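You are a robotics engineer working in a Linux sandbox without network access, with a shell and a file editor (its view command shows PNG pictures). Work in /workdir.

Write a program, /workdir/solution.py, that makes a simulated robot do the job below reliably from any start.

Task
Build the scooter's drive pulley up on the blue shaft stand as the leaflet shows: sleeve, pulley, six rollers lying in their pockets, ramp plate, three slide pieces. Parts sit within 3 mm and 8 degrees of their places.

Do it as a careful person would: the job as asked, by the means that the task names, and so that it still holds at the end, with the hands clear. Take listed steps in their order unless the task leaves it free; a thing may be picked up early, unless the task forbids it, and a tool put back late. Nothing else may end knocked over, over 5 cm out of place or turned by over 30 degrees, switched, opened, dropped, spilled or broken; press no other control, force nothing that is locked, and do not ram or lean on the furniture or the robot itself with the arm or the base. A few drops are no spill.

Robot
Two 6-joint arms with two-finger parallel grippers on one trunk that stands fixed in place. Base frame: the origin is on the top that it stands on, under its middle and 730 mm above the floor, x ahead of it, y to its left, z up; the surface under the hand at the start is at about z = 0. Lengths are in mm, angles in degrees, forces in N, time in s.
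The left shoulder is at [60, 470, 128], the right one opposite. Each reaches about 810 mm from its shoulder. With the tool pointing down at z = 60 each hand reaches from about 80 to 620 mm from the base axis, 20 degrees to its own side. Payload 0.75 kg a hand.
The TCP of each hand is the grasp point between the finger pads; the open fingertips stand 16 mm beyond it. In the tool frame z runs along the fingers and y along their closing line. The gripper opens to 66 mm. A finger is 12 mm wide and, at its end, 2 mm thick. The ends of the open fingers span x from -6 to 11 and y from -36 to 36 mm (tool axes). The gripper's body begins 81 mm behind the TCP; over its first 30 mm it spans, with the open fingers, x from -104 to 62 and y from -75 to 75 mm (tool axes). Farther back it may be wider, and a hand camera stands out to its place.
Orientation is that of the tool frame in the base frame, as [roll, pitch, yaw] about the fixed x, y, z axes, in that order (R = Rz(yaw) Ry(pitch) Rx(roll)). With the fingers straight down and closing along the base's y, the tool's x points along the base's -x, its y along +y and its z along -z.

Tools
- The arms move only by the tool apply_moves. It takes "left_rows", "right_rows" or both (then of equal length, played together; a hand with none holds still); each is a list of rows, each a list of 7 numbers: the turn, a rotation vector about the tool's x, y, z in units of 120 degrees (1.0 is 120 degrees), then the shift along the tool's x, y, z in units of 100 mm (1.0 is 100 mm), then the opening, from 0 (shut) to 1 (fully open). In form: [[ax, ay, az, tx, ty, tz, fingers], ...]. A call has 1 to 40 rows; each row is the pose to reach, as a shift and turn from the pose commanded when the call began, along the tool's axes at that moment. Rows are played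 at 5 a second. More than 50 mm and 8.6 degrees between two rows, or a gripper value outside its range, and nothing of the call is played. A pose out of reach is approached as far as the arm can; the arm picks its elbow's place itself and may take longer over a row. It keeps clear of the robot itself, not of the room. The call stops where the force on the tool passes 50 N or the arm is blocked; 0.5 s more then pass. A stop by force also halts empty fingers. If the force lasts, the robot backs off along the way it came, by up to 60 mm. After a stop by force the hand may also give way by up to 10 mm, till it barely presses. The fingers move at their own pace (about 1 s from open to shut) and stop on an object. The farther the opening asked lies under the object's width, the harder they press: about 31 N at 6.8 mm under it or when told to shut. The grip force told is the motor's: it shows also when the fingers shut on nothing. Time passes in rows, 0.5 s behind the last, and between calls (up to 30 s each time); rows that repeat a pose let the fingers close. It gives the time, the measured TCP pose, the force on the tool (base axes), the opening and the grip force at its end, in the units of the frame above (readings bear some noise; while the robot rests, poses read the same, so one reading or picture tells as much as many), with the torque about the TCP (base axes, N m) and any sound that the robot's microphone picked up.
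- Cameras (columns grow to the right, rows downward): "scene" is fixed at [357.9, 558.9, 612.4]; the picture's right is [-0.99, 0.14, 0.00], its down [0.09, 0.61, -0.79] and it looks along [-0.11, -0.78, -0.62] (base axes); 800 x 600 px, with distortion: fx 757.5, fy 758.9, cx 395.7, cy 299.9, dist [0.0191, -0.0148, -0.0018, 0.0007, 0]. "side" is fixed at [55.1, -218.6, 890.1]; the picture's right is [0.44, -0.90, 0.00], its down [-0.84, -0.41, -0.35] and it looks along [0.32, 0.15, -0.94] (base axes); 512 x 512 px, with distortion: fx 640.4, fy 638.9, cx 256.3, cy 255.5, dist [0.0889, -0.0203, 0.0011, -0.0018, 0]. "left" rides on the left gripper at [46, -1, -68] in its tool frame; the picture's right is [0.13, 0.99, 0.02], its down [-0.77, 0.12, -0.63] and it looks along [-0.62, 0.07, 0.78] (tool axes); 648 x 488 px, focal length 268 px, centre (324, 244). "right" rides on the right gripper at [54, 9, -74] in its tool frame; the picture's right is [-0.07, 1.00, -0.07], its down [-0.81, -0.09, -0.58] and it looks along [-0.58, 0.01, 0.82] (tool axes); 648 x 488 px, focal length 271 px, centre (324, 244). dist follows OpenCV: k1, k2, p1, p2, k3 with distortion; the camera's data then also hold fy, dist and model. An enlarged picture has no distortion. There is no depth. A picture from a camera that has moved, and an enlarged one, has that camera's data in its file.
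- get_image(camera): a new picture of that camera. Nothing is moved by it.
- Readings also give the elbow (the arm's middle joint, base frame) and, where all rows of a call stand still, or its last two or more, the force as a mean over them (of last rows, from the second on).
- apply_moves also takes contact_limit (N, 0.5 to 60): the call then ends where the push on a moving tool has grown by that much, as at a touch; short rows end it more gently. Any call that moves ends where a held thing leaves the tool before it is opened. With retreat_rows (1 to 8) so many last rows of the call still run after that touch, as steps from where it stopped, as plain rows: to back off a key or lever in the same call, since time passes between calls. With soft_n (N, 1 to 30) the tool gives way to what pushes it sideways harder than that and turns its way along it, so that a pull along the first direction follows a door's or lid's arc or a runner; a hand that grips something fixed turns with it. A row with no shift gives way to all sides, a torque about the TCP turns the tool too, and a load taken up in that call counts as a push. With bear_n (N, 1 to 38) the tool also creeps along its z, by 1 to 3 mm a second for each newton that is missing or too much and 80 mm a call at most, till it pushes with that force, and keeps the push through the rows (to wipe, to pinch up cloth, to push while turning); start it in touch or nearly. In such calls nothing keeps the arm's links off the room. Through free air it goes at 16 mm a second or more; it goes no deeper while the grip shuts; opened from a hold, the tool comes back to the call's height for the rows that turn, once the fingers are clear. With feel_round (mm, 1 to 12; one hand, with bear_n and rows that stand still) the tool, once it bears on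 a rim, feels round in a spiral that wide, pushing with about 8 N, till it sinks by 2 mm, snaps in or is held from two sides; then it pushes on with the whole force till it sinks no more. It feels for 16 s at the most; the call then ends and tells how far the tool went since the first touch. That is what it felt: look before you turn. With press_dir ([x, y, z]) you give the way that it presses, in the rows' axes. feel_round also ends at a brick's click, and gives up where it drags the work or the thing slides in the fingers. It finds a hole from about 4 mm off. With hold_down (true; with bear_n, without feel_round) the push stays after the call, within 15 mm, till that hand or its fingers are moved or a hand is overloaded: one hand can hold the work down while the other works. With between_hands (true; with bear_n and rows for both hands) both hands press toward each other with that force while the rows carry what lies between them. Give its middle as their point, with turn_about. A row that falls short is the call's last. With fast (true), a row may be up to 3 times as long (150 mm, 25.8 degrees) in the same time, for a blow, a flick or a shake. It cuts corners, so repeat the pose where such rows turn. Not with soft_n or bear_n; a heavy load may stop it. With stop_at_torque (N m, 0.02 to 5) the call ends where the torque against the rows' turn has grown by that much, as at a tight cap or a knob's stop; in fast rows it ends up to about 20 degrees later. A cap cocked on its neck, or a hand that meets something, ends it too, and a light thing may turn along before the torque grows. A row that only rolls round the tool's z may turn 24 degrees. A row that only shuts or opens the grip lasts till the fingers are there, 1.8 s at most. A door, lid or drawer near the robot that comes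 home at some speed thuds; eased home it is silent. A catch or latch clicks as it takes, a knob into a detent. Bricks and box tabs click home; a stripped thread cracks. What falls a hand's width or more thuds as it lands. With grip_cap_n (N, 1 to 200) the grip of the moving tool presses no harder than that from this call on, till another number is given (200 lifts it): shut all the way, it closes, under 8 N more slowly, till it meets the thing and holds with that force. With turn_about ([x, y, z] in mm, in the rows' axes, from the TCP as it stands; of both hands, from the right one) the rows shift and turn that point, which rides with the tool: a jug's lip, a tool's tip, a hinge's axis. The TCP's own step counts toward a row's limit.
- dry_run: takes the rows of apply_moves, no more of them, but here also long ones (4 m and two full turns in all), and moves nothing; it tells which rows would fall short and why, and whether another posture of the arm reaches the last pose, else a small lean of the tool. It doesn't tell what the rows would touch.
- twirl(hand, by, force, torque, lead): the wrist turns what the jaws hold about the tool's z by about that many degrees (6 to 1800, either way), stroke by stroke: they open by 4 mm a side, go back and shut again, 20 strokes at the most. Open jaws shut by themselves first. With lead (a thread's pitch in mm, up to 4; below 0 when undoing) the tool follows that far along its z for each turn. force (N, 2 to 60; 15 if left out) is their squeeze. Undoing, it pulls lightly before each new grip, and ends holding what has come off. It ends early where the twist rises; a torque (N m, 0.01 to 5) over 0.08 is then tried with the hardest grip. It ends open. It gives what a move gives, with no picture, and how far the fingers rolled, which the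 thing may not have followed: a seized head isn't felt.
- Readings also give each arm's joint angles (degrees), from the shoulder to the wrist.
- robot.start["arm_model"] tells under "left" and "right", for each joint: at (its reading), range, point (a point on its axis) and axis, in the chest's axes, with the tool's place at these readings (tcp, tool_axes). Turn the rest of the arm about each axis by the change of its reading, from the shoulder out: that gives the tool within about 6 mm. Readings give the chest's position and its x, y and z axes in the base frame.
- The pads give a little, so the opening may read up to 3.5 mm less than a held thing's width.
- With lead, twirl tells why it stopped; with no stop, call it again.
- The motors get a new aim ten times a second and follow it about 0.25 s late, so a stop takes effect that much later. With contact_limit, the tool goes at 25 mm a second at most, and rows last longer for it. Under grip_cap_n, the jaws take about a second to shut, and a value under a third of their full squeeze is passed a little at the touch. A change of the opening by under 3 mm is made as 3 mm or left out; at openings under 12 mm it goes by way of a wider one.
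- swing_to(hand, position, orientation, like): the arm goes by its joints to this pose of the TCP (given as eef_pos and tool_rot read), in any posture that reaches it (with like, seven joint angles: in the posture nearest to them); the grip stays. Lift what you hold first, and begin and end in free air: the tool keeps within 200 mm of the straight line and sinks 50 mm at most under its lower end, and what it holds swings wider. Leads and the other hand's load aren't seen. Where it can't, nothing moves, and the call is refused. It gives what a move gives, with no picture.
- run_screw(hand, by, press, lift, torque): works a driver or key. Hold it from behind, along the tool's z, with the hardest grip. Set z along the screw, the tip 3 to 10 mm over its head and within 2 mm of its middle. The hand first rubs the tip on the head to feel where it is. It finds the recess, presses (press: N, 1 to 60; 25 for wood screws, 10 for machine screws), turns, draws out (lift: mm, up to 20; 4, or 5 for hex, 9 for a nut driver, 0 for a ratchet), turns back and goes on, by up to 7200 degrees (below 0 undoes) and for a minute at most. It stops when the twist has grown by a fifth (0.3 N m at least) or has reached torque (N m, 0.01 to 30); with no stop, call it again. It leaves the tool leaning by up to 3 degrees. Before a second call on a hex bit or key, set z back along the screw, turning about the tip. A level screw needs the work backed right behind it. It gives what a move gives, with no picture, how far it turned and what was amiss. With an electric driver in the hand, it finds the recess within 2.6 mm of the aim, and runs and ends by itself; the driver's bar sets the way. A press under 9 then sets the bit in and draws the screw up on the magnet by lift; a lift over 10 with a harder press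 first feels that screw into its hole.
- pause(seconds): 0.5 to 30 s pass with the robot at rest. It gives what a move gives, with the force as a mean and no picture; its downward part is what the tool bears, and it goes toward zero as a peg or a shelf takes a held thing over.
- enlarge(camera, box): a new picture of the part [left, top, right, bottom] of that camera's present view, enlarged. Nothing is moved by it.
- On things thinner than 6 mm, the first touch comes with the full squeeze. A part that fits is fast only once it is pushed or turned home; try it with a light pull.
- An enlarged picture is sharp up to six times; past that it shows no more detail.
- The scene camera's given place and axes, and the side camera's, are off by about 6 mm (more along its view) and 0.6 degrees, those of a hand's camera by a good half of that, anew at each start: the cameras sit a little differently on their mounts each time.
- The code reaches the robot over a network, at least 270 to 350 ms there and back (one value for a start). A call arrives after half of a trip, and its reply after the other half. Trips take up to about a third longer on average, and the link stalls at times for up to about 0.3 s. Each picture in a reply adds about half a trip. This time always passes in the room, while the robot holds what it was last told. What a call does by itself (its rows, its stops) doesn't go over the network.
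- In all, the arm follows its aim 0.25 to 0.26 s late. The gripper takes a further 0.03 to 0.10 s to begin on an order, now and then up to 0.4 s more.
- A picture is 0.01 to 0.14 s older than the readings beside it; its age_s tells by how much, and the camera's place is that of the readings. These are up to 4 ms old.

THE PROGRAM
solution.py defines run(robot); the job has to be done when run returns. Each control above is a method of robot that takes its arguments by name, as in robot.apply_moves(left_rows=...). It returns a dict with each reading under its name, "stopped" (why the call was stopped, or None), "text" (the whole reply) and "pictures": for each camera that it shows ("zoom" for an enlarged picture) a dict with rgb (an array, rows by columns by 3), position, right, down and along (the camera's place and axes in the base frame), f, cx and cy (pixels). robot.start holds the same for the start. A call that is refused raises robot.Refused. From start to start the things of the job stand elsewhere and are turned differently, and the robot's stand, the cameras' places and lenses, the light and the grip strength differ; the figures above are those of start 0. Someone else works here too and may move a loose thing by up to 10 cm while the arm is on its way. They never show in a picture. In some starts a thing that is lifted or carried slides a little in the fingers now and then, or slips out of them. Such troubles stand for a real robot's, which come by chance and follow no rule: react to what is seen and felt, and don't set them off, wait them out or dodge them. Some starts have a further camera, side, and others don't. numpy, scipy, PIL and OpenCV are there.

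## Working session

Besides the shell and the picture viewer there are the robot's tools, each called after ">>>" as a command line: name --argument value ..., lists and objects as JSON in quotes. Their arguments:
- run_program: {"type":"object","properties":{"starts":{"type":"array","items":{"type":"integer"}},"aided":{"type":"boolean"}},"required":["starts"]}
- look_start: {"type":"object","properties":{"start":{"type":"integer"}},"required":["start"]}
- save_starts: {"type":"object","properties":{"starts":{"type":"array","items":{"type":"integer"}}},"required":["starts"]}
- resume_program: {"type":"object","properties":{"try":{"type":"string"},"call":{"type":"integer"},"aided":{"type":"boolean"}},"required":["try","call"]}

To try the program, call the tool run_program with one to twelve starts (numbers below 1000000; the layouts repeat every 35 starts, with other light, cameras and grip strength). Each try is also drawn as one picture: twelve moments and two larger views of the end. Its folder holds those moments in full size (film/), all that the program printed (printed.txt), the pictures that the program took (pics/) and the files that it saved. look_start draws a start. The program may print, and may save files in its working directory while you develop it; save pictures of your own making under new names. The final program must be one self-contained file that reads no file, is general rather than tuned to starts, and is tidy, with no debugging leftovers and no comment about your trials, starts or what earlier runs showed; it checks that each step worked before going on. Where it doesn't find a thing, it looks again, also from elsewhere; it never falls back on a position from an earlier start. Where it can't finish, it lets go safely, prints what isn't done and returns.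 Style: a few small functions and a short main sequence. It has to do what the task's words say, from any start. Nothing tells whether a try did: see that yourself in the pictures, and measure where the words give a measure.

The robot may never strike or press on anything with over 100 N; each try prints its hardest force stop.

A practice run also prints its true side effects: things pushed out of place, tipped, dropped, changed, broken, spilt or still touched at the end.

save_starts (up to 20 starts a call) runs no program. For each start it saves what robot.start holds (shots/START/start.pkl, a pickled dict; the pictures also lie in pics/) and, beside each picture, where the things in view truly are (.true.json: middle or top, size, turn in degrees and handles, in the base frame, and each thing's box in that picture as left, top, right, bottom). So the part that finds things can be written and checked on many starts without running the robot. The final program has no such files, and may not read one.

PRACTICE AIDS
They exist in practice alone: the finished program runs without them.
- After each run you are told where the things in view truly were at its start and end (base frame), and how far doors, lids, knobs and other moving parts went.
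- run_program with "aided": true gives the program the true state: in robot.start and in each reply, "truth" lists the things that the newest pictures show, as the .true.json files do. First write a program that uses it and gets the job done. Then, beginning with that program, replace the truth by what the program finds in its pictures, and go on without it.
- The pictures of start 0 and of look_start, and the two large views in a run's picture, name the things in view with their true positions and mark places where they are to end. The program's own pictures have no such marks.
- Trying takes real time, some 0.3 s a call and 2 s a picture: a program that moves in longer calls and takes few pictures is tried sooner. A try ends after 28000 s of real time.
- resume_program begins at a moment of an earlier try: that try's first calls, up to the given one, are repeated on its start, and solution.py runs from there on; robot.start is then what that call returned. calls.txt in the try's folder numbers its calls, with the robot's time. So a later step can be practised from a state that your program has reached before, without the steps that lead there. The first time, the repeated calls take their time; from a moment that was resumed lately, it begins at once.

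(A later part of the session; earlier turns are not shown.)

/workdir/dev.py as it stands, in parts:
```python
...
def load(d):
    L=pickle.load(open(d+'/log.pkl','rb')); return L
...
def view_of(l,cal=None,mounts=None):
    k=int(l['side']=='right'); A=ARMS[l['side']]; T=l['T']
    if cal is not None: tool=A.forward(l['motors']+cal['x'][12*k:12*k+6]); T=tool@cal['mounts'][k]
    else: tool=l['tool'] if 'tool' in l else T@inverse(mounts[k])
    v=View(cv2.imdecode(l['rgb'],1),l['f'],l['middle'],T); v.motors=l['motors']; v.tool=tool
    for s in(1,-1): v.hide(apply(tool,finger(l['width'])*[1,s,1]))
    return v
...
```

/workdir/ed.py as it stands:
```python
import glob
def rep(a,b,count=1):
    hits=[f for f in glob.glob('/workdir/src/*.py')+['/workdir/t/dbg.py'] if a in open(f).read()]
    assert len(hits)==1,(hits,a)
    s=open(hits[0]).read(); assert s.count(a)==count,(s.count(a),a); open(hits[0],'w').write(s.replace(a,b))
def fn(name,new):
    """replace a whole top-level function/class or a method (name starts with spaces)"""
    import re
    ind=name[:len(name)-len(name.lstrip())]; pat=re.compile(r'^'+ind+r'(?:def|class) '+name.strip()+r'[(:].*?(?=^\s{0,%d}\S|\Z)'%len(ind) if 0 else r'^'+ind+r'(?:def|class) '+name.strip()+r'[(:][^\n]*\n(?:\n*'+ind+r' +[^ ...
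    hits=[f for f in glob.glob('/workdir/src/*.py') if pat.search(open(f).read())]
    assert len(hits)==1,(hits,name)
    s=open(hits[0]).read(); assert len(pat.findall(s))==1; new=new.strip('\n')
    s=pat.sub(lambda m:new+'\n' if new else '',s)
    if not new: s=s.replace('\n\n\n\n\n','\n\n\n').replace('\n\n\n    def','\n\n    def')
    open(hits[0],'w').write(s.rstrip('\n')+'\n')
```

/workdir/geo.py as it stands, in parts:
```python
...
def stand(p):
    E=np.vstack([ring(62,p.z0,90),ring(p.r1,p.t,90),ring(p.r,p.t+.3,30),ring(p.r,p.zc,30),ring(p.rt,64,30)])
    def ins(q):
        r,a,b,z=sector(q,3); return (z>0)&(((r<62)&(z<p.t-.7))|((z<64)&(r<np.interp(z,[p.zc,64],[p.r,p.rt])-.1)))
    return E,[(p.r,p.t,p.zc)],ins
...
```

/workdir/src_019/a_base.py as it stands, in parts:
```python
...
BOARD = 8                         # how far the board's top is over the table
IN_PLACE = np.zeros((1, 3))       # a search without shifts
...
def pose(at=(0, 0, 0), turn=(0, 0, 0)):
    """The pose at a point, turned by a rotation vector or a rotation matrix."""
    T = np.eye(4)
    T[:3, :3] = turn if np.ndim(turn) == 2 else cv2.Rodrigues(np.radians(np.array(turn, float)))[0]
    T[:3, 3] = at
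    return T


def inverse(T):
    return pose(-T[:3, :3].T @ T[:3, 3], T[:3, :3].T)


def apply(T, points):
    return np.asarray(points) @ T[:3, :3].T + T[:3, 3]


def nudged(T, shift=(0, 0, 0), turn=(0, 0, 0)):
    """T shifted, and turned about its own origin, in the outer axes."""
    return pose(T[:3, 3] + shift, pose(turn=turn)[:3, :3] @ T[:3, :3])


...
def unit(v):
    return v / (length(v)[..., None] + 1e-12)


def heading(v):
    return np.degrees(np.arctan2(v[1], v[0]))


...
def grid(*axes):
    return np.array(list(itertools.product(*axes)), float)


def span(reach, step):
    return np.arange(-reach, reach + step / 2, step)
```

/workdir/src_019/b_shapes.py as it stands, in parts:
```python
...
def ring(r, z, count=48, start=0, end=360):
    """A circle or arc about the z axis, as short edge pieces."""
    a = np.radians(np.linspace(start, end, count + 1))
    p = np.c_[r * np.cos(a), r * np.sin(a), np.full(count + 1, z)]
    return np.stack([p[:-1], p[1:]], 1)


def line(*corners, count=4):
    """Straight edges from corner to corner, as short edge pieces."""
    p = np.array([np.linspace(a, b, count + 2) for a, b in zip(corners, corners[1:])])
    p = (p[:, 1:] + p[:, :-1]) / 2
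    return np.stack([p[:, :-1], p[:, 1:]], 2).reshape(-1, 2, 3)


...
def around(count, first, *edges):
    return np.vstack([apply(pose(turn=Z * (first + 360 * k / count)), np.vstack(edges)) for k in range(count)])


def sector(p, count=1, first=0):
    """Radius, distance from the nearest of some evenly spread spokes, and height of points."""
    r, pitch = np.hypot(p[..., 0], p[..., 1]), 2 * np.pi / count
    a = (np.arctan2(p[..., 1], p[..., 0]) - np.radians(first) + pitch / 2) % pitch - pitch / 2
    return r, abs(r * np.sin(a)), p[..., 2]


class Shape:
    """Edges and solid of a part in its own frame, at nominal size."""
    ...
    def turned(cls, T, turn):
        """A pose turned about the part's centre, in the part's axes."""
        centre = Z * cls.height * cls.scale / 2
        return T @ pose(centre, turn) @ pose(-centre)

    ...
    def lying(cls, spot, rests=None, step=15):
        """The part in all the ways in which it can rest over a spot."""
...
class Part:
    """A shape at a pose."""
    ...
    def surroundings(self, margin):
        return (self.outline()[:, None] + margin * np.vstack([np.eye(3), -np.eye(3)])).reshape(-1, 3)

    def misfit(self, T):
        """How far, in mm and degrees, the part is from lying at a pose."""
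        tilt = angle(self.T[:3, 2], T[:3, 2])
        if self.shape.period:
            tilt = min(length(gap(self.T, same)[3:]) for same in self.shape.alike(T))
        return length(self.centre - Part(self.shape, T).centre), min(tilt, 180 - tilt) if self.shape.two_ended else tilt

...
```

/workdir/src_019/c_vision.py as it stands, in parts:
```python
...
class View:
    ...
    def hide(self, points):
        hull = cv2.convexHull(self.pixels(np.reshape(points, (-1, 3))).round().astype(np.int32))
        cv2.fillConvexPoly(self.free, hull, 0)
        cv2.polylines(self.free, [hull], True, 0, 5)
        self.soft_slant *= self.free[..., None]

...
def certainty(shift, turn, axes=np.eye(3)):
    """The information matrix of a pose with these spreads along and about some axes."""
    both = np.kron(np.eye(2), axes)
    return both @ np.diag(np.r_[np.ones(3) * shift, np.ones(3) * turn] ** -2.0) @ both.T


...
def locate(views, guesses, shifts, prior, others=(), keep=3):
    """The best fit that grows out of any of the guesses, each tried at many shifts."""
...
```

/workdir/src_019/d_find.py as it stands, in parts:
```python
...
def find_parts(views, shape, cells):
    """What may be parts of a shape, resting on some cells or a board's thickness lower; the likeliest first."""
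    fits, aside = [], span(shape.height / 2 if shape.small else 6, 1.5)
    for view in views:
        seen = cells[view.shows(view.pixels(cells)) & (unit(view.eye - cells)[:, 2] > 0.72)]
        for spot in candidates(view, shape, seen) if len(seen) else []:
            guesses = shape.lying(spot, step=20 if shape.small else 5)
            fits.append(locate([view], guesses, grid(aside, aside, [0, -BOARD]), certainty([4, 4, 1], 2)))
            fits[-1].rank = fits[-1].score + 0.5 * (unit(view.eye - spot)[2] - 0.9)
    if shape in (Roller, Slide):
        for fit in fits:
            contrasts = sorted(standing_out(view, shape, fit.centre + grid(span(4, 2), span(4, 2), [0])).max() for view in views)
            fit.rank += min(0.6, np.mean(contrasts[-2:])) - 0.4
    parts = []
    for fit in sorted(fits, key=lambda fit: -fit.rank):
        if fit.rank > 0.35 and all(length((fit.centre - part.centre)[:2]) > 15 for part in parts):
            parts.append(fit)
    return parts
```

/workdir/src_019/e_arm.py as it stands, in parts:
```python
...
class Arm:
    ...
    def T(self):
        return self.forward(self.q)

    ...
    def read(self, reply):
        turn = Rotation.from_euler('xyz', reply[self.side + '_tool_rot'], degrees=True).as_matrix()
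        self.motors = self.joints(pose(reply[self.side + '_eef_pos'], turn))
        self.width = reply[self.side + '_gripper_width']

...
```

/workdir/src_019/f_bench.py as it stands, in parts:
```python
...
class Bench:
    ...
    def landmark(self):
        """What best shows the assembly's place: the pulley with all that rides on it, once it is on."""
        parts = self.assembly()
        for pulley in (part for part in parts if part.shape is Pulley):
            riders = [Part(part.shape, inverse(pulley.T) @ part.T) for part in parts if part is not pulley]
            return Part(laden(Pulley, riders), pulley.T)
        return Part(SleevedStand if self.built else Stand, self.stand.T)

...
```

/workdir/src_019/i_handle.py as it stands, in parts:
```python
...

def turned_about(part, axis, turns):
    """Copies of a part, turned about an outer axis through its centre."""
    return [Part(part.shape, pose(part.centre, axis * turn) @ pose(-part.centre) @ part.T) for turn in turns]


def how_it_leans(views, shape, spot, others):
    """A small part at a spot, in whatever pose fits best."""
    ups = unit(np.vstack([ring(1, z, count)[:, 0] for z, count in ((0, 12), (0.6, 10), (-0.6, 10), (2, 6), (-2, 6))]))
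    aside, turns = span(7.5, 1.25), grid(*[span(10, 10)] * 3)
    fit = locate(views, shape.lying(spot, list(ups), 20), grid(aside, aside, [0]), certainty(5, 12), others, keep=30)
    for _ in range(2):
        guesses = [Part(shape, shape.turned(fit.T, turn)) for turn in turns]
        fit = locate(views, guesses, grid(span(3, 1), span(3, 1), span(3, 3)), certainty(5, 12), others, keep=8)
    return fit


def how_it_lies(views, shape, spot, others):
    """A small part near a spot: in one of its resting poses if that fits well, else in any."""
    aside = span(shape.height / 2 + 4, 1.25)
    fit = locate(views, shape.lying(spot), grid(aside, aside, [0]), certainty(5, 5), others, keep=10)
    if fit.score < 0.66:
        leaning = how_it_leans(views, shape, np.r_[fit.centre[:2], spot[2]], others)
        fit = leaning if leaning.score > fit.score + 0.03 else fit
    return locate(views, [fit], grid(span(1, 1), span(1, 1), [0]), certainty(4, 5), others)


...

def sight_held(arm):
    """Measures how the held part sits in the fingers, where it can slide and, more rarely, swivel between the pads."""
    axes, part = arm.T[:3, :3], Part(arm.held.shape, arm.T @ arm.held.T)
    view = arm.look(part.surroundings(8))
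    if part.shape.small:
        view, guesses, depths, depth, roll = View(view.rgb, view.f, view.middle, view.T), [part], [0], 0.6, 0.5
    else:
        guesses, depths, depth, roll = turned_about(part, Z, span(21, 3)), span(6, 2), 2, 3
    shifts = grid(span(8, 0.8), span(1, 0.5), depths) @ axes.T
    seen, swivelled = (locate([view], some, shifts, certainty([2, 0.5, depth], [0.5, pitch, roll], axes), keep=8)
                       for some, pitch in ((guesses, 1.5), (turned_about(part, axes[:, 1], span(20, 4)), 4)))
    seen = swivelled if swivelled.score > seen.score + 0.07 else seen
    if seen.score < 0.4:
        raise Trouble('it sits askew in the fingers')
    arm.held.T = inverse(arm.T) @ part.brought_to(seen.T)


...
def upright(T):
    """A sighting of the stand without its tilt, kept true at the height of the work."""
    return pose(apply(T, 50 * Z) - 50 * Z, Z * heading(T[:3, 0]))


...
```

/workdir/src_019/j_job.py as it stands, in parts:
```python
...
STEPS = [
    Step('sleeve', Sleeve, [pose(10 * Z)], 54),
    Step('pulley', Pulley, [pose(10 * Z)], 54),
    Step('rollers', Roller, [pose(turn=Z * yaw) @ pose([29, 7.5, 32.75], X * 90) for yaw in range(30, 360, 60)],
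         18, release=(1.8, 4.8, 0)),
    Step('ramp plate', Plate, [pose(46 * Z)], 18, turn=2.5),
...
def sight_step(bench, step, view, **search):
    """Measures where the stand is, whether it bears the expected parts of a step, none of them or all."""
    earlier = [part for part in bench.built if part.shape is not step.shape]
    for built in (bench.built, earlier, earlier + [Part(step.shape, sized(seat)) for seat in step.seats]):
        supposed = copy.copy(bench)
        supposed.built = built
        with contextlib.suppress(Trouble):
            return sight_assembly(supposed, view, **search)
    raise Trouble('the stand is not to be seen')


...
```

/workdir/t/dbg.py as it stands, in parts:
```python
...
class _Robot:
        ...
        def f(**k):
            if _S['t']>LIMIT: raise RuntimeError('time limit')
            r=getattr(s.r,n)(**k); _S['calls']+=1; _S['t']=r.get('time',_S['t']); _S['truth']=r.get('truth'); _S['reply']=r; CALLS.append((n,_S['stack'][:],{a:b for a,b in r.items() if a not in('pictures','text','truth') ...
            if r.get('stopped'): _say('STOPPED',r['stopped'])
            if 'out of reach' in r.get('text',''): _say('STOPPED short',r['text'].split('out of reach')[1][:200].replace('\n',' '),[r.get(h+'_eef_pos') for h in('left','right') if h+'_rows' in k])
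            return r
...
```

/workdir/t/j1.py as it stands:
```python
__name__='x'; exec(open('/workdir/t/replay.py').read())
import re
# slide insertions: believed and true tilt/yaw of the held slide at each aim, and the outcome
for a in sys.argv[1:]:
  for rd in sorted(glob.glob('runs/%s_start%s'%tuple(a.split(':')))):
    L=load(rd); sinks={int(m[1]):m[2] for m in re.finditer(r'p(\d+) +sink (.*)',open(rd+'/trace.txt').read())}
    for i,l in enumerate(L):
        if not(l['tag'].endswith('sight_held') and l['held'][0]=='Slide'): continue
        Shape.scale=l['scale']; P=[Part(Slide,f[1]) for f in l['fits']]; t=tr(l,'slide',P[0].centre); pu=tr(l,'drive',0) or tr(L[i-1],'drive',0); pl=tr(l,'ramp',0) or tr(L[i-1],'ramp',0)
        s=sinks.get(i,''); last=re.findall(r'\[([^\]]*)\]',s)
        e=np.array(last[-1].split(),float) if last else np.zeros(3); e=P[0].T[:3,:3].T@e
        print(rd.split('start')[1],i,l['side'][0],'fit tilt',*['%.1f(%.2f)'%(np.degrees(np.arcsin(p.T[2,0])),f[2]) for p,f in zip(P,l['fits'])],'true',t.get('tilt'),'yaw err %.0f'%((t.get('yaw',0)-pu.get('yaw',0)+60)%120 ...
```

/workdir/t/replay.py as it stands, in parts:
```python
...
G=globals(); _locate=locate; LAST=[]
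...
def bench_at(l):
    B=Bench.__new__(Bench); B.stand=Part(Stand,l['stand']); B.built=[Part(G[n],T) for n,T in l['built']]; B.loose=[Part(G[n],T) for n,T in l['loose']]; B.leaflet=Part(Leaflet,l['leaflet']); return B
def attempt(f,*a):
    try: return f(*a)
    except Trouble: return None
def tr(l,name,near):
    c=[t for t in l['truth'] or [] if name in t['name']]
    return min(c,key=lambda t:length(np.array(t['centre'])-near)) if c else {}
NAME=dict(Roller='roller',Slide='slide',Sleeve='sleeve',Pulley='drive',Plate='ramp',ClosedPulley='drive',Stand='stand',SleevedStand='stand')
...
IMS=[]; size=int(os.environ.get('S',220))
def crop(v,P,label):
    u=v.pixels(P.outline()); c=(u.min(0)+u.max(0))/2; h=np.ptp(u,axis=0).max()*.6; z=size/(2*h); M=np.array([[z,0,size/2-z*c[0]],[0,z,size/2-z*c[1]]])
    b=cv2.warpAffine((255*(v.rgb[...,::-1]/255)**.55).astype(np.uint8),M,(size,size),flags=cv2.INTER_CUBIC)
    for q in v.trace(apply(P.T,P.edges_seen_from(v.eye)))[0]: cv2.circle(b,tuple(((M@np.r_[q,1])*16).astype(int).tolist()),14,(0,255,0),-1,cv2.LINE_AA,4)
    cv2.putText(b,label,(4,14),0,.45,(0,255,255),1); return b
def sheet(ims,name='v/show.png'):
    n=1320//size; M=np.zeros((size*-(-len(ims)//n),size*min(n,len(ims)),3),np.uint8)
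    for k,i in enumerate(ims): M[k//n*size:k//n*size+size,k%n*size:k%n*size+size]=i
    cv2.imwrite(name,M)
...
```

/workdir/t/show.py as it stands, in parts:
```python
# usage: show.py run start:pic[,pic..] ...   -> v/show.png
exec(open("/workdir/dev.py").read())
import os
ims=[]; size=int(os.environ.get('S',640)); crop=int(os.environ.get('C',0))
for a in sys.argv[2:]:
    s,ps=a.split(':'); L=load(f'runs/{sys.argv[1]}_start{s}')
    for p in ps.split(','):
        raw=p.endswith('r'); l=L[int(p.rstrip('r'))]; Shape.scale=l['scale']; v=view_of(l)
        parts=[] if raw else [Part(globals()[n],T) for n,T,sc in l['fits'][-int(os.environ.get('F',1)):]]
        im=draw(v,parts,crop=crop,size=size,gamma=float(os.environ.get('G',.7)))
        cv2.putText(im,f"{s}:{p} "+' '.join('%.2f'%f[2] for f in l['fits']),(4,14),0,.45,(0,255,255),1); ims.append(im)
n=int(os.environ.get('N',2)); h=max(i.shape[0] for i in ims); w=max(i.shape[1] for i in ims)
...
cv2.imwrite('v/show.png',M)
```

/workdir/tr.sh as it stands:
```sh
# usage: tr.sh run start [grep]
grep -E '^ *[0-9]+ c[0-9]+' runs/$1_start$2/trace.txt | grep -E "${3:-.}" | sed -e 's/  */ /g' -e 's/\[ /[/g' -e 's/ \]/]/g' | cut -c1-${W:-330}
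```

```bash
cd /workdir && cat > t/j2.py <<'E'
__name__='x'; exec(open('/workdir/t/replay.py').read())
for a in sys.argv[1:]:
  for rd in sorted(glob.glob('runs/%s_start%s'%tuple(a.split(':')))):
    L=load(rd); o=[]
    for i,l in enumerate(L[:-1]):
        if not any(n=='Plate' for n,_ in l['built']) or not l['tag'].endswith(('fit_in','views_of_assembly')): continue
        pu=tr(l,'drive',0); y=(heading(L[i+1]['stand'][:3,0])-pu.get('yaw',0)+60)%120-60
        if l['tag'].endswith('fit_in'): o.append('%d%s:%.0f(%.2f)'%(i,l['side'][0],y,l['fits'][-1][2]))
        elif L[i-1]['tag']!=l['tag']: o.append('V%s:%.0f'%(l['side'][0],y))
    print(rd[5:],*o)
E
python3 t/j2.py 019:17 019:22 019:24 019:14 019:21;  S=440 N=3 python3 t/show.py 019 17:134,143,146 22:122,125,131
```

```text
Traceback (most recent call last):
  File "/workdir/t/j2.py", line 8, in <module>
    if l['tag'].endswith('fit_in'): o.append('%d%s:%.0f(%.2f)'%(i,l['side'][0],y,l['fits'][-1][2]))
                                                                                 ~~~~~~~~~^^^^
IndexError: list index out of range
```

View /workdir/v/show.png

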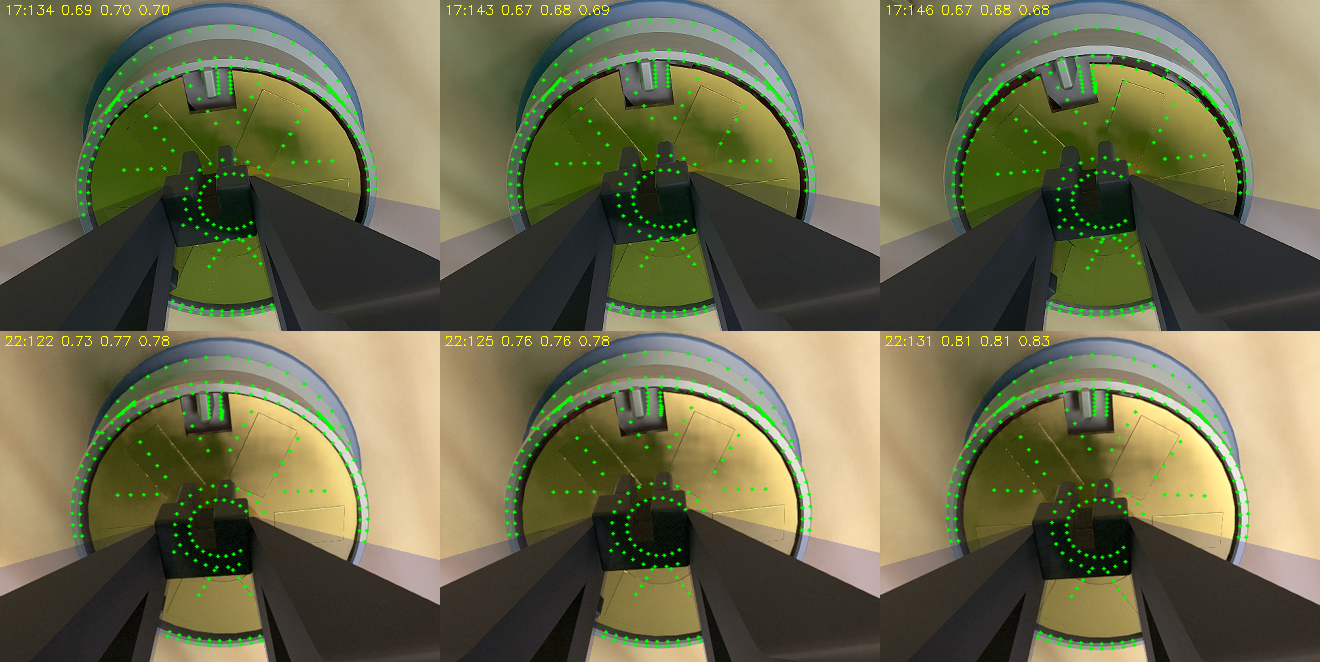

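```bash
cd /workdir && cat > t/j2.py <<'E'
__name__='x'; exec(open('/workdir/t/replay.py').read())
exec(os.environ.get('X',''))
E=[]
for a in sys.argv[1:]:
  for rd in sorted(glob.glob('runs/%s_start%s'%tuple(a.split(':')))):
    L=load(rd); o=[]
    for i,l in enumerate(L[:-1]):
        if not l['fits'] or not l['tag'].endswith('fit_in') or l['held'][0]!=os.environ.get('H','Slide'): continue
        Shape.scale=l['scale']; B=bench_at(l); v=view_of(l); v.hide(apply(l['tool'],Part(G[l['held'][0]],l['held'][1]).surroundings(2)))
        pu=tr(l,'drive',0); T=attempt(sight_assembly,B,v)
        if T is None: o.append('%d:none'%i); continue
        y,y0=[(heading(t[:3,0])-pu.get('yaw',0)+60)%120-60 for t in (T,L[i+1]['stand'])]
        o.append('%d%s:%.0f/%.0f'%(i,l['side'][0],y,y0)); E.append((y,y0,LAST[-1].score))
        if os.environ.get('P') and f"{rd.split('start')[1]}:{i}" in os.environ['P'].split(): IMS.append(crop(v,Part(B.landmark().shape,T@inverse(B.stand.T)@B.landmark().T),str(i)))
    print(rd[5:],*o,flush=True)
E=np.array(E); print(len(E),E.mean(0),E.std(0),np.percentile(abs(E),90,axis=0))
if IMS: sheet(IMS)
E
export OMP_NUM_THREADS=1 OPENBLAS_NUM_THREADS=1; export X='Plate.top=np.vstack([around(3,0,ring(48.5,3,12,9,111),line([47.9,7.5,3],[36.6,7.5,3],[36.6,-7.5,3],[47.9,-7.5,3],count=6)),ring(14,13,16)])'; (python3 t/j2.py '017:*' > /tmp/a1 & S=440 P="17:134 17:143 17:146 22:122 22:125 22:131" python3 t/j2.py '019:*' > /tmp/a2; wait); cat /tmp/a1 /tmp/a2
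```

```text
017_start10 123r:-0/1 131r:2/-2 134r:-0/-0 137r:4/-0 140r:4/-0 143r:4/-0 146r:4/-0 154r:2/1 162l:-1/-1 165l:-1/-1
017_start11 153l:1/-0 156l:-0/-1 164l:0/-0 172l:0/0
017_start12 140r:-1/-1 148r:-2/-1 159l:-1/-1
017_start13 136l:0/0 144r:0/-0 147r:0/0 150r:-0/-0 167l:1/-0
017_start14
017_start16 106l:-1/1 114r:0/1 117r:-1/-0 120r:-0/-0 128r:-2/1 131r:-3/-2
017_start17 104l:-1/-0 107l:-3/1 120r:-0/-0
017_start24 141l:-0/-0 160l:-1/-1
017_start27 115l:-1/-2 123l:-2/-2
017_start3 109l:-1/-1 121r:0/0 124r:0/0 127r:1/1 130r:0/0 133r:0/0 136r:1/1 144r:1/1 186r:4/0 189r:0/0 192r:-0/0 195r:3/1
017_start8 125l:1/-1 133l:0/-1 141l:-1/-1
017_start9 119l:1/1 127r:-0/-1 176l:1/1
53 [ 0.27 -0.15  0.72] [1.67 0.81 0.06] [3.12 1.38 0.8 ]
019_start14 105l:-1/-1 113r:2/2 121r:2/1 124r:1/1 132l:0/-0 140l:-0/1
019_start15 106l:-0/-0 114l:-1/1 117l:-1/-0 120l:0/-0 123l:-1/-0 131r:0/-0
019_start17 115l:0/1 123l:0/-4 126l:0/-4 134r:1/1 137r:0/0 140r:-0/1 143r:1/-5 146r:-1/-8 149r:0/0 157r:-1/-1
019_start18 107r:1/0 115l:-0/-0 123r:1/0
019_start19 106r:1/1 114l:-2/-0 117l:-0/8 120l:0/0 128r:2/1
019_start20 106l:1/-0 114r:2/1 122r:-3/1
019_start21 111r:1/2 119l:1/-2 127l:1/-1 130l:-1/-4 133l:2/-3 136l:0/-1
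019_start22 114l:-2/-3 122r:1/-3 125r:1/-5 128r:-0/1 131r:0/-5 134r:-0/0 137r:1/-3 145r:1/-3 148r:0/1 156l:-3/5 159l:-2/3 162l:-1/3 165l:-1/3
019_start23 116l:0/0 124l:-2/1 127l:0/0 135l:1/1
019_start24 105l:-1/0 108l:-1/-0 122l:-2/-6 125l:1/-6 128l:-2/-2 131l:2/-2 139l:1/-5 142l:0/-0
019_start26 104l:-2/-2 112l:-1/-3 115l:-2/-1 123l:-1/-1
019_start27 149l:-1/-1 152l:-2/-2 164l:-3/-2
71 [-0.17 -0.71  0.74] [1.24 2.57 0.06] [2.06 4.76 0.82]
```

View /workdir/v/show.png

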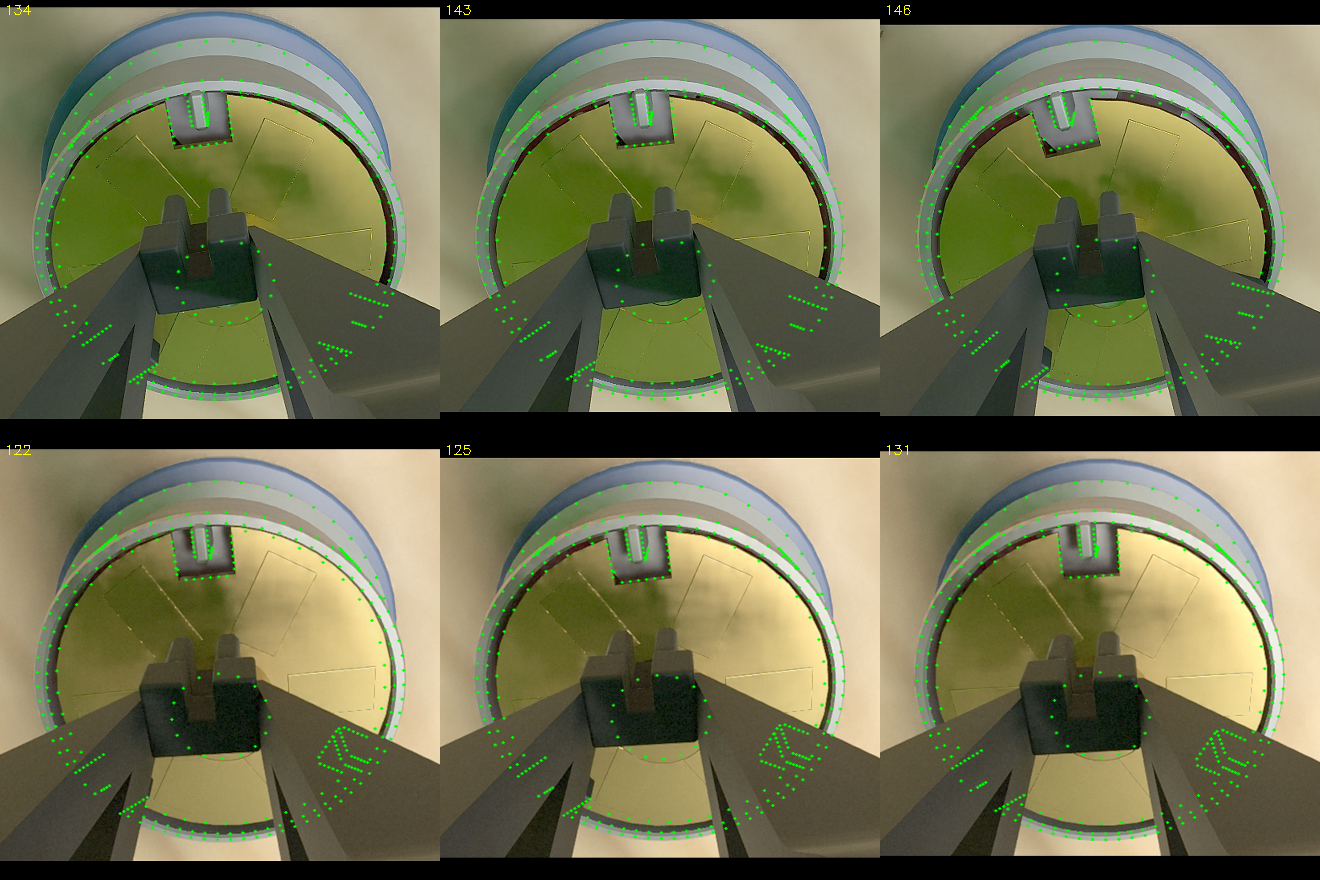

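```bash
cd /workdir && diff src_017/i_handle.py src/i_handle.py | grep -n -A8 -B3 "span(reach" ; diff src_017/c_vision.py src/c_vision.py;  diff src_017/b_shapes.py src/b_shapes.py; export OMP_NUM_THREADS=1 OPENBLAS_NUM_THREADS=1; python3 t/j2.py '017:*' | tail -13
```

```text
23----
24->                   certainty([4, 4, spread], 2), keep=10)
25-123c132
26:<     seen = locate([view], [mark], grid(span(reach, 1.5), span(reach, 1.5), [0]), prior)
27----
28:>     seen = locate([view], [mark], grid(span(reach, 1.5), span(reach, 1.5), span(3, 3)), prior)
29-195,198c204,207
30-<     """Where beside its measured place a seat most likely is, given the spots at which the part has caught."""
31-<     spots = grid(span(3.5, 0.25), span(3.5, 0.25), [0])
32-<     odds = np.exp(-(length(spots) / 1.6) ** 2)
33-<     for miss in misses:
34----
35->     """Where beside its measured place a seat most likely is, given where the part has caught and which way it must go."""
36->     spots = grid(span(4.5, 0.25), span(4.5, 0.25), [0])
113c113
<     fit.score = np.mean(scores) * (colour_match(view, fit, others) if fit.shape.colour else 1)
---
>     fit.score = np.mean(scores) * (colour_match(view, fit, others)[0] if fit.shape.colour else 1)
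117,118c117,118
< def colour_match(view, part, others):
<     """Up to 1 as more of a part has its colour and is clear of the others: an empty seat has much the same edges."""
---
> def colour_match(view, part, others, shifts=IN_PLACE):
>     """For each shift, up to 1 as more of a part has its colour and is clear of the others."""
121,125c121,125
<     pixels = view.pixels(points)
<     buried = np.any([other.contains(points) for other in others], 0)
<     right = (part.shape.tint(*sample(view.rgb, pixels).T.astype(float)) > least) & ~buried
<     right = right[view.shows(pixels) & (buried | ~hidden(points, view.eye, others))]
<     return min(1, right.sum() / (share * len(right) + 0.1)) ** 2
---
>     pixels = view.pixels(points + shifts[:, None])
>     buried = np.any([other.contains(points + shifts[:, None]) for other in others], 0)
>     right = (part.shape.tint(*cv2.split(sample(view.rgb, pixels).astype(float))) > least) & ~buried
>     counted = view.shows(pixels) & (buried | ~hidden(points, view.eye, others))
>     return np.minimum(1, (right & counted).sum(1) / (share * counted.sum(1) + 0.1)) ** 2
137a138,145
> def likely_shifts(view, guess, shifts, others):
>     """How well a part matches a view at each of many shifts."""
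>     scores = agreement(view, apply(guess.T, guess.edges_seen_from(view.eye, others)), shifts)
>     if guess.shape.colour:
>         scores *= colour_match(view, guess, others, shifts)
>     return scores
> 
> 
144,146c152,156
<         scores = np.array([agreement(view, apply(guess.T, guess.edges_seen_from(view.eye, others)), shifts)
<                            for view, *_ in stages])
<         ranked.append((scores.max(1).sum(), [Part(guess.shape, nudged(guess.T, s)) for s in shifts[scores.argmax(1)]]))
---
>         scores = np.array([likely_shifts(view, guess, shifts, others) for view, *_ in stages])
>         for _ in range(min(3, len(shifts))):
>             best = shifts[scores.argmax(1)]
>             ranked.append((scores.max(1).sum(), [Part(guess.shape, nudged(guess.T, shift)) for shift in best]))
>             scores[cdist(best[:, :2], shifts[:, :2]) < 2.2] = -1
158,159c158,160
<     return mirrored(*[line(*[(*c, z) for c in outline], count=4) for z in (bottom, top)],
<                     *[line((*c, bottom), (*c, top)) for c in outline[1:-1]])
---
>     ends = [[(*a, z), (*b, z)] for a, b in zip(outline, outline[1:]) for z in (bottom, top)]
>     ends += [[(*corner, bottom), (*corner, top)] for corner in outline[1:-1]]
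>     return mirrored(*[line(a, b, count=int(length(b - a) / 1.3)) for a, b in np.array(ends)])
217a219,224
> def thinned(edges, eye):
>     """The edge pieces less those that crowd on one spot as seen from an eye."""
>     spots = unit(edges.mean(1) - eye) * length(eye)
>     return edges[~np.tril(cdist(spots, spots) < 0.6, -1).any(1)]
> 
> 
270c277,279
<         return Slide.contour(edges / Shape.scale, own) * Shape.scale if self.shape is Slide else edges
---
>         if self.shape is Slide:
>             edges = Slide.contour(edges / Shape.scale, own) * Shape.scale
>         return thinned(edges, own * Shape.scale) if self.shape.small else edges
017_start10 123r:2/1 131r:-2/-2 134r:-0/-0 137r:-1/-0 140r:-0/-0 143r:-0/-0 146r:-0/-0 154r:2/1 162l:-1/-1 165l:-3/-1
017_start11 153l:-0/-0 156l:0/-1 164l:-0/-0 172l:0/0
017_start12 140r:-1/-1 148r:-2/-1 159l:-2/-1
017_start13 136l:0/0 144r:-0/-0 147r:0/0 150r:-0/-0 167l:-0/-0
017_start14
017_start16 106l:-0/1 114r:-0/1 117r:-1/-0 120r:-0/-0 128r:-0/1 131r:-1/-2
017_start17 104l:5/-0 107l:1/1 120r:1/-0
017_start24 141l:0/-0 160l:-1/-1
017_start27 115l:-2/-2 123l:-2/-2
017_start3 109l:-1/-1 121r:0/0 124r:0/0 127r:1/1 130r:0/0 133r:0/0 136r:1/1 144r:0/1 186r:0/0 189r:0/0 192r:2/0 195r:1/1
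017_start8 125l:-2/-1 133l:-1/-1 141l:-1/-1
017_start9 119l:-0/1 127r:-0/-1 176l:1/1
53 [-0.07 -0.15  0.72] [1.28 0.81 0.05] [2.03 1.38 0.79]
```

```bash
cd /workdir && cat > t/j3.py <<'E'
__name__='x'; exec(open('/workdir/t/replay.py').read())
# end-to-end aim error (seat less held part, estimate less truth) in the seat's axes
src=open('/workdir/src/i_handle.py').read()
for k in os.environ.get('X','').split(';;'):
    if '=>' in k: a,b=k.split('=>'); assert a in src; src=src.replace(a,b); exec(src)
    else: exec(k)
E=[]; H=os.environ.get('H','Slide'); step=[s for s in STEPS if s.shape.__name__==H][0]
for a in sys.argv[1:]:
  for rd in sorted(glob.glob('runs/%s_start%s'%tuple(a.split(':')))):
    L=load(rd); o=[]
    for i,l in enumerate(L[:-1]):
        if not l['fits'] or not l['tag'].endswith('fit_in') or l['held'][0]!=H or not L[i+1]['tag'].endswith('sight_held'): continue
        Shape.scale=l['scale']; B=bench_at(l); v=view_of(l); v.hide(apply(l['tool'],Part(G[H],l['held'][1]).surroundings(2)))
        pu=tr(l,'drive',0); T=attempt(sight_assembly,B,v)
        if T is None or not pu: o.append('%d:none'%i); continue
        T=upright(T); held=Part(G[H],L[i+1]['fits'][0][1]); th=tr(L[i+1],NAME[H],held.centre)
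        y=(heading(T[:3,0])-pu['yaw']+60)%120-60; TT=pose(pu['centre']-Z*32*Shape.scale,Z*(heading(T[:3,0])-y))
        seat=min(map(sized,step.seats),key=lambda s:Part(G[H],T@s).misfit(held.T)[1])
        e=(Part(G[H],T@seat).centre-held.centre)-(Part(G[H],TT@seat).centre-th['centre']); r=unit((Part(G[H],T@seat).centre-T[:3,3])*[1,1,0])
        E.append((e@r,e@np.cross(Z,r),e[2],y)); o.append('%d%s:%s'%(i,l['side'][0],','.join('%.0f'%x for x in E[-1])))
    if os.environ.get('V'): print(rd[5:],*o,flush=True)
E=np.array(E); print(len(E),'mean',E.mean(0),'std',E.std(0),'p90',np.percentile(abs(E-E.mean(0)),90,axis=0),os.environ.get('X','')[:60])
E
export OMP_NUM_THREADS=1 OPENBLAS_NUM_THREADS=1; N='Plate.top=np.vstack([around(3,0,ring(48.5,3,12,9,111),line([47.9,7.5,3],[36.6,7.5,3],[36.6,-7.5,3],[47.9,-7.5,3],count=6)),ring(14,13,16)])'; Z0='1.5), span(3, 3)), prior=>1.5), [0]), prior'; ( (X= python3 t/j3.py '01[79]:*'; X="$Z0" python3 t/j3.py '01[79]:*') > /tmp/a1 &  (X="$N" python3 t/j3.py '01[79]:*'; X="$Z0;;$N" python3 t/j3.py '01[79]:*') > /tmp/a2; wait); cat /tmp/a1 /tmp/a2
```

```text
Still running in the background as job /tmp/bash_jobs.1000/6dc7c2cbda97 (pid 7055).
```

```bash
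cat /tmp/a1 /tmp/a2; tail -3 /tmp/bash_jobs.1000/6dc7c2cbda97/stderr
```

```text
124 mean [ 0.11 -0.05 -2.94 -0.43] std [0.98 1.45 2.16 2.14] p90 [1.49 2.77 3.5  3.79] 
124 mean [ 0.15 -0.08 -2.33 -0.47] std [0.97 1.29 1.88 1.79] p90 [1.46 2.65 3.02 3.33] 1.5), span(3, 3)), prior=>1.5), [0]), prior
124 mean [ 0.12  0.25 -2.71  0.02] std [1.01 0.96 1.94 1.45] p90 [1.62 1.7  3.27 2.32] Plate.top=np.vstack([around(3,0,ring(48.5,3,12,9,111),line([
124 mean [ 0.13  0.22 -2.33 -0.07] std [0.88 0.93 1.86 1.53] p90 [1.37 1.7  3.01 2.68] 1.5), span(3, 3)), prior=>1.5), [0]), prior;;Plate.top=np.vs
```

```bash
cd /workdir && W=170 sh tr.sh 019 21 | grep -B9 -A3 TROUBLE | cut -c1-170; W=170 sh tr.sh 019 27 | grep -B2 'TROUBLE' | head -20; W=600 sh tr.sh 019 27 survey | head -2; python3 t/j1.py 017:10
```

```text
 486 c133 p43 locate Roller [258.3 -147.6 7.6] yaw -90.4 tilt 90.0 score 0.89 moved [-0.4 1. 0.1] 
 489 c134 p43 slide_to [0.6 -0.1 -0.3 0.1 0.3 -0.4] 
 492 c135 p43 slide_to [1.3 1. 0.9 -0.2 0.1 0.1] 
 493 c136 p43 slide_to [-0.1 -0.2 -0.3 -0.3 0.2 -0.1] 
 496 c137 p43 slide_to [0.6 1.1 -0.7 -0.3 0.1 0.4] 
 497 c138 p43 grip 0.0 -> 13.0 
 516 c142 p45 locate Laden [301.2 47.1 29.6] yaw 0.7 tilt 0.1 score 0.47 moved [1.6 -1. 3.] 
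 516 c142 p45 locate Laden [301.1 47.1 29.7] yaw 0.6 tilt 0.1 score 0.47 moved [-0. -0. 0.] 
 516 c142 p45 locate Laden [301. 47.3 29.6] yaw 0.7 tilt 0.2 score 0.46 moved [-0.1 0.2 -0.1] 
 516 c142 p45 TROUBLE sight_assembly the stand is no longer where it was
 516 c142 p45 TROUBLE fit_in the stand is no longer where it was
 540 c147 p45 slide_to [1. -0.2 1.4 -0.2 -0. 0.2] 
 542 c148 p45 slide_to [-0.3 0.3 4.2 0.1 0.1 -0.] 
 545 c150 p45 grip 21.9 -> 21.8 
 259 c56 p23 locate Sleeve [245.4 56.2 28.6] yaw 95.8 tilt 0.9 score 0.10 moved [-0.6 -0.1 3.2] 
 259 c56 p23 empty_seats sleeve 1 
 271 c59 p24 TROUBLE inspect it is no longer where it was
--
1245 c349 p107 grip 0.0 -> 27.3 
1254 c352 p108 STOPPED stopped in row 1 (right hand): the held thing left the tool; the commanded pose is now the measured one
1256 c353 p108 TROUBLE fit_in it has slipped out of the fingers
--
1400 c384 p120 grip 0.0 -> 26.4 
1402 c385 p120 STOPPED stopped in row 7 (right hand): the held thing left the tool; the commanded pose is now the measured one
1403 c386 p120 TROUBLE slide_to it has slipped out of the fingers
--
1814 c501 p157 locate Slide [478.2 93.2 2.7] yaw 119.8 tilt 140.4 score 0.71 moved [-0. 0.1 -0.3] 
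1814 c501 p157 locate Slide [478.2 93.2 3.] yaw 120.6 tilt 140.1 score 0.70 moved [0. -0.1 0.2] 
1814 c501 p157 TROUBLE plan no hand can take it and fit it
--
2149 c565 p178 locate Slide [478.2 93.3 2.8] yaw 120.7 tilt 140.7 score 0.70 moved [0.1 0. -0.4] 
2149 c565 p178 locate Slide [478.2 93.3 2.8] yaw 120.6 tilt 140.6 score 0.69 moved [0. -0. -0.] 
2149 c565 p178 TROUBLE plan no hand can take it and fit it
--
 214 c52 p21 survey Pul [261. 219. 17.] 0.78; Pla [413. -77. -5.] 0.76; Rol [234. -84. 6.] 0.95; Rol [287. -35. -2.] 0.94; Rol [231. -44. -2.] 0.94; Rol [293. -59. 6.] 0.93; Rol [241. -130. 6.] 0.93; Rol [292. -127. 6.] 0.88; Sle [343. 34. 6.] 0.81; Sli [332. 265. 8.] 0.95; Sli [456. 136. 8.] 0.65; Sli [481. 93. -2.] 0.51 spot [135. 0. -3.] (118s)
 378 c83 p34 survey Pul [261. 220. 19.] 0.85; Pla [415. -83. -2.] 0.72; Rol [236. -130. 8.] 0.97; Rol [233. -84. 8.] 0.94; Rol [292. -131. -0.] 0.92; Rol [231. -42. 8.] 0.91; Rol [294. -64. -0.] 0.86; Rol [287. -36. -0.] 0.86; Sle [385. 58. 8.] 0.83; Sli [330. 267. 10.] 1.00; Sli [455. 136. 2.] 0.72; Sli [475. 97. 8.] 0.60 spot [135. 0. -0.8] (134s)
10 124 r fit tilt 0.3(0.66) 0.8(0.66) true 2 yaw err 0 plate 0 0 short -0.2 at [-0.3 -0.4]
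10 132 r fit tilt -0.1(0.57) -18.2(0.59) true 2 yaw err 1 plate 1 0 short 10.3 at [0.  1.3]
10 135 r fit tilt 0.1(0.56) -0.2(0.56) true 1 yaw err -2 plate 2 0 short 10.8 at [0.7 0.8]
10 138 r fit tilt 0.2(0.59) -0.2(0.59) true 1 yaw err -1 plate 2 0 short 11.1 at [0.4 1.4]
10 141 r fit tilt -0.3(0.58) -0.6(0.58) true 1 yaw err -1 plate 3 0 short 11.4 at [0.9 1.3]
10 144 r fit tilt 0.0(0.58) -18.1(0.58) true 1 yaw err -1 plate 3 0 short 11.5 at [-0.4  1.1]
10 147 r fit tilt -0.0(0.59) -0.4(0.59) true 1 yaw err 1 plate 3 0 short 11.4 at [0.2 1.1]
10 155 r fit tilt -0.5(0.64) -0.1(0.63) true 1 yaw err 1 plate 3 0 short 0.8 at [-0.3  0.8]
10 163 l fit tilt 0.9(0.63) -1.7(0.68) true 2 yaw err 1 plate 0 0 short 11.4 at [-0.7  0.1]
10 166 l fit tilt 0.1(0.64) -3.8(0.66) true 2 yaw err 0 plate 0 0 short 1.2 at [-0.7  0.4]
```

```bash
cd /workdir && S=600 N=2 python3 t/show.py 019 21:45,45r; python3 - <<'E'
import pickle,glob,numpy as np
for rd in sorted(glob.glob('/workdir/runs/01[79]_start*')):
    L=pickle.load(open(rd+'/log.pkl','rb'))
    s=[max(f[2] for f in l['fits']) for l in L if l['fits'] and l['tag'].endswith('fit_in')]
    print(rd[14:].replace('_start',':'),'%.2f/%.2f'%(min(s),np.median(s)),end='  ')
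E
```

```text
017:10 0.40/0.72  017:11 0.49/0.75  017:12 0.47/0.77  017:13 0.46/0.76  017:14 0.36/0.40  017:16 0.44/0.76  017:17 0.50/0.74  017:24 0.43/0.69  017:27 0.48/0.69  017:3 0.44/0.72  017:8 0.48/0.79  017:9 0.48/0.76  019:14 0.52/0.76  019:15 0.55/0.71  019:17 0.51/0.71  019:18 0.60/0.79  019:19 0.52/0.75  019:20 0.57/0.76  019:21 0.47/0.69  019:22 0.54/0.77  019:23 0.58/0.68  019:24 0.54/0.71  019:26 0.56/0.76  019:27 0.52/0.66  
```

View /workdir/v/show.png

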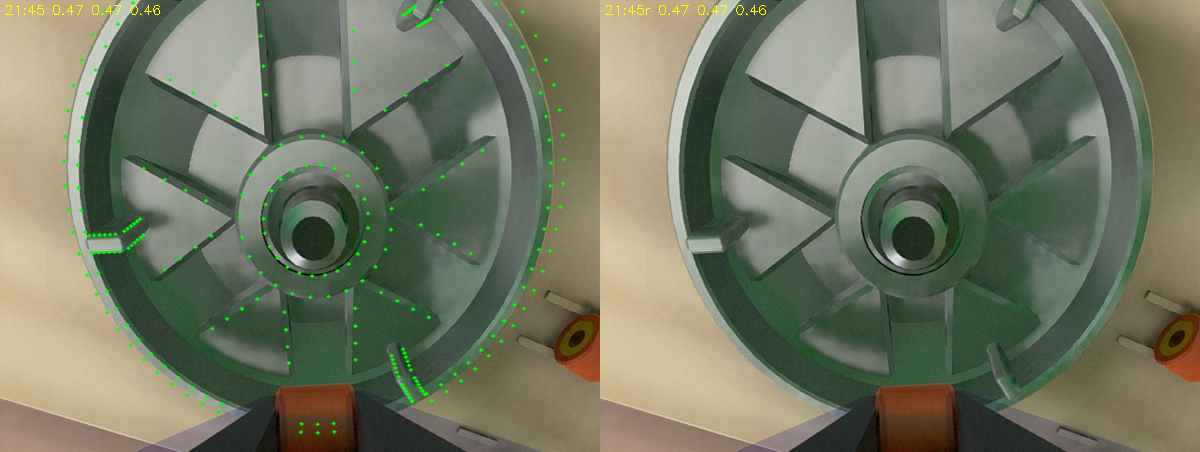

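```bash
cd /workdir && cat > /tmp/e.py <<'E'
from ed import *
rep("""    seen = locate([view], [mark], grid(span(reach, 1.5), span(reach, 1.5), span(3, 3)), prior)
    seen = locate([view], [seen] + [Part(mark.shape, nudged(seen.T, s)) for s in ring(2.5, 0, 6)[:, 0]], IN_PLACE, prior, keep=7)
""","""    seen = locate([view], shifted(mark, np.outer(span(3, 3), Z)), square(reach, 1.5), prior, keep=9)
    seen = locate([view], [seen] + shifted(seen, ring(2.5, 0, 6)[:, 0]), IN_PLACE, prior, keep=7)
""")
rep('''def turned_about(''','''def shifted(part, shifts):
    return [Part(part.shape, nudged(part.T, shift)) for shift in shifts]


def turned_about(''')
rep('''    return np.arange(-reach, reach + step / 2, step)
''','''    return np.arange(-reach, reach + step / 2, step)


def square(reach, step, heights=(0,)):
    return grid(span(reach, step), span(reach, step), heights)
''')
fn('Plate','''
def notched(z, count):
    """The ramp plate's outline at a height."""
    notch = line([47.9, 7.5, z], [36.6, 7.5, z], [36.6, -7.5, z], [47.9, -7.5, z], count=6)
    return around(3, 0, ring(48.5, z, count, 9, 111), notch)


class Plate(Shape):
    radius, height, period = 48.5, 13, 120
    edges = np.vstack([notched(0, 20), notched(3, 20), ring(7.35, 13, 20), ring(14, 13, 20), ring(15, 3, 20)])
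    rim = np.vstack([ring(48.5, 2), ring(7.35, 13, 16), ring(14.5, 12.5, 16)])
    top = np.vstack([notched(3, 12), ring(14, 13, 16)])
    cylinders = [(15, 3, 12)]
    grips = [(axis, 30, 8.5 * Z, [4, 2.5]) for axis in ring(1, 0, 4, 0, 60)[:, 0]]

    def solid(p):
        r, off_notch, z = sector(p, 3)
        return (z > 0) & (r > 7.35) & (r < 48.5) & (z < np.where(r < 15, 12.3, 3)) & ((r < 36.6) | (off_notch > 7.5))


class UncheckedPlate(Plate):
    """A ramp plate whose notches may not be in line with the ribs."""
    top = np.vstack([ring(48.5, 3, 36), ring(14, 13, 16)])
''')
rep("supposed.built = built","supposed.built = [Part(UncheckedPlate, p.T) if p.shape is step.shape is Plate else p for p in built]")
import re,glob
for f in glob.glob('/workdir/src/*.py'):
    s=open(f).read()
    t=re.sub(r'grid\(span\(([^()]*)\), span\(\1\), \[0\]\)',r'square(\1)',s)
    t=re.sub(r'(?<!return )grid\(span\(([^()]*)\), span\(\1\), ',r'square(\1, ',t)
    open(f,'w').write(t)
rep("""    aside, turns = span(7.5, 1.25), grid(*[span(10, 10)] * 3)
    fit = locate(views, shape.lying(spot, list(ups), 20), grid(aside, aside, [0]), certainty(5, 12), others, keep=30)
""","""    fit = locate(views, shape.lying(spot, list(ups), 20), square(7.5, 1.25), certainty(5, 12), others, keep=30)
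""")
rep("shape.turned(fit.T, turn)) for turn in turns]","shape.turned(fit.T, turn)) for turn in square(10, 10, span(10, 10))]")
rep("""    aside = span(shape.height / 2 + 4, 1.25)
    fit = locate(views, shape.lying(spot), grid(aside, aside, [0]), cert""","""    fit = locate(views, shape.lying(spot), square(shape.height / 2 + 4, 1.25), cert""")
rep("fits, aside = [], span(shape.height / 2 if shape.small else 6, 1.5)","fits, shifts = [], square(shape.height / 2 if shape.small else 6, 1.5, [0, -BOARD])")
rep("grid(aside, aside, [0, -BOARD])","shifts")
E
python3 -c "exec(open('/tmp/e.py').read())"; grep -n "square(" src/*.py | wc -l; export OMP_NUM_THREADS=1 OPENBLAS_NUM_THREADS=1; Z0='np.outer(span(3, 3), Z)=>IN_PLACE'; ( (X= python3 t/j3.py '01[79]:*'; H=Roller X= python3 t/j3.py '019:*') > /tmp/a1 &  (H=Roller X="$Z0" python3 t/j3.py '019:*';  X="[4, 4, 0.5]=>[4, 4, 2]" python3 t/j3.py '01[79]:*') > /tmp/a2; wait); cat /tmp/a1 /tmp/a2
```

```text
18
124 mean [ 0.18  0.18 -1.83 -0.15] std [0.85 0.86 1.69 1.32] p90 [1.38 1.45 2.85 2.12] 
77 mean [-0.11 -0.01 -2.86  0.06] std [1.43 0.75 2.11 0.7 ] p90 [2.06 1.24 2.86 1.2 ] 
76 mean [ 0.09  0.03 -3.78  0.06] std [1.51 0.87 2.53 0.89] p90 [2.22 1.21 3.34 1.37] np.outer(span(3, 3), Z)=>IN_PLACE
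124 mean [ 0.2   0.25 -1.52 -0.  ] std [0.78 0.87 1.66 1.29] p90 [1.3  1.56 2.84 2.13] [4, 4, 0.5]=>[4, 4, 2]
```

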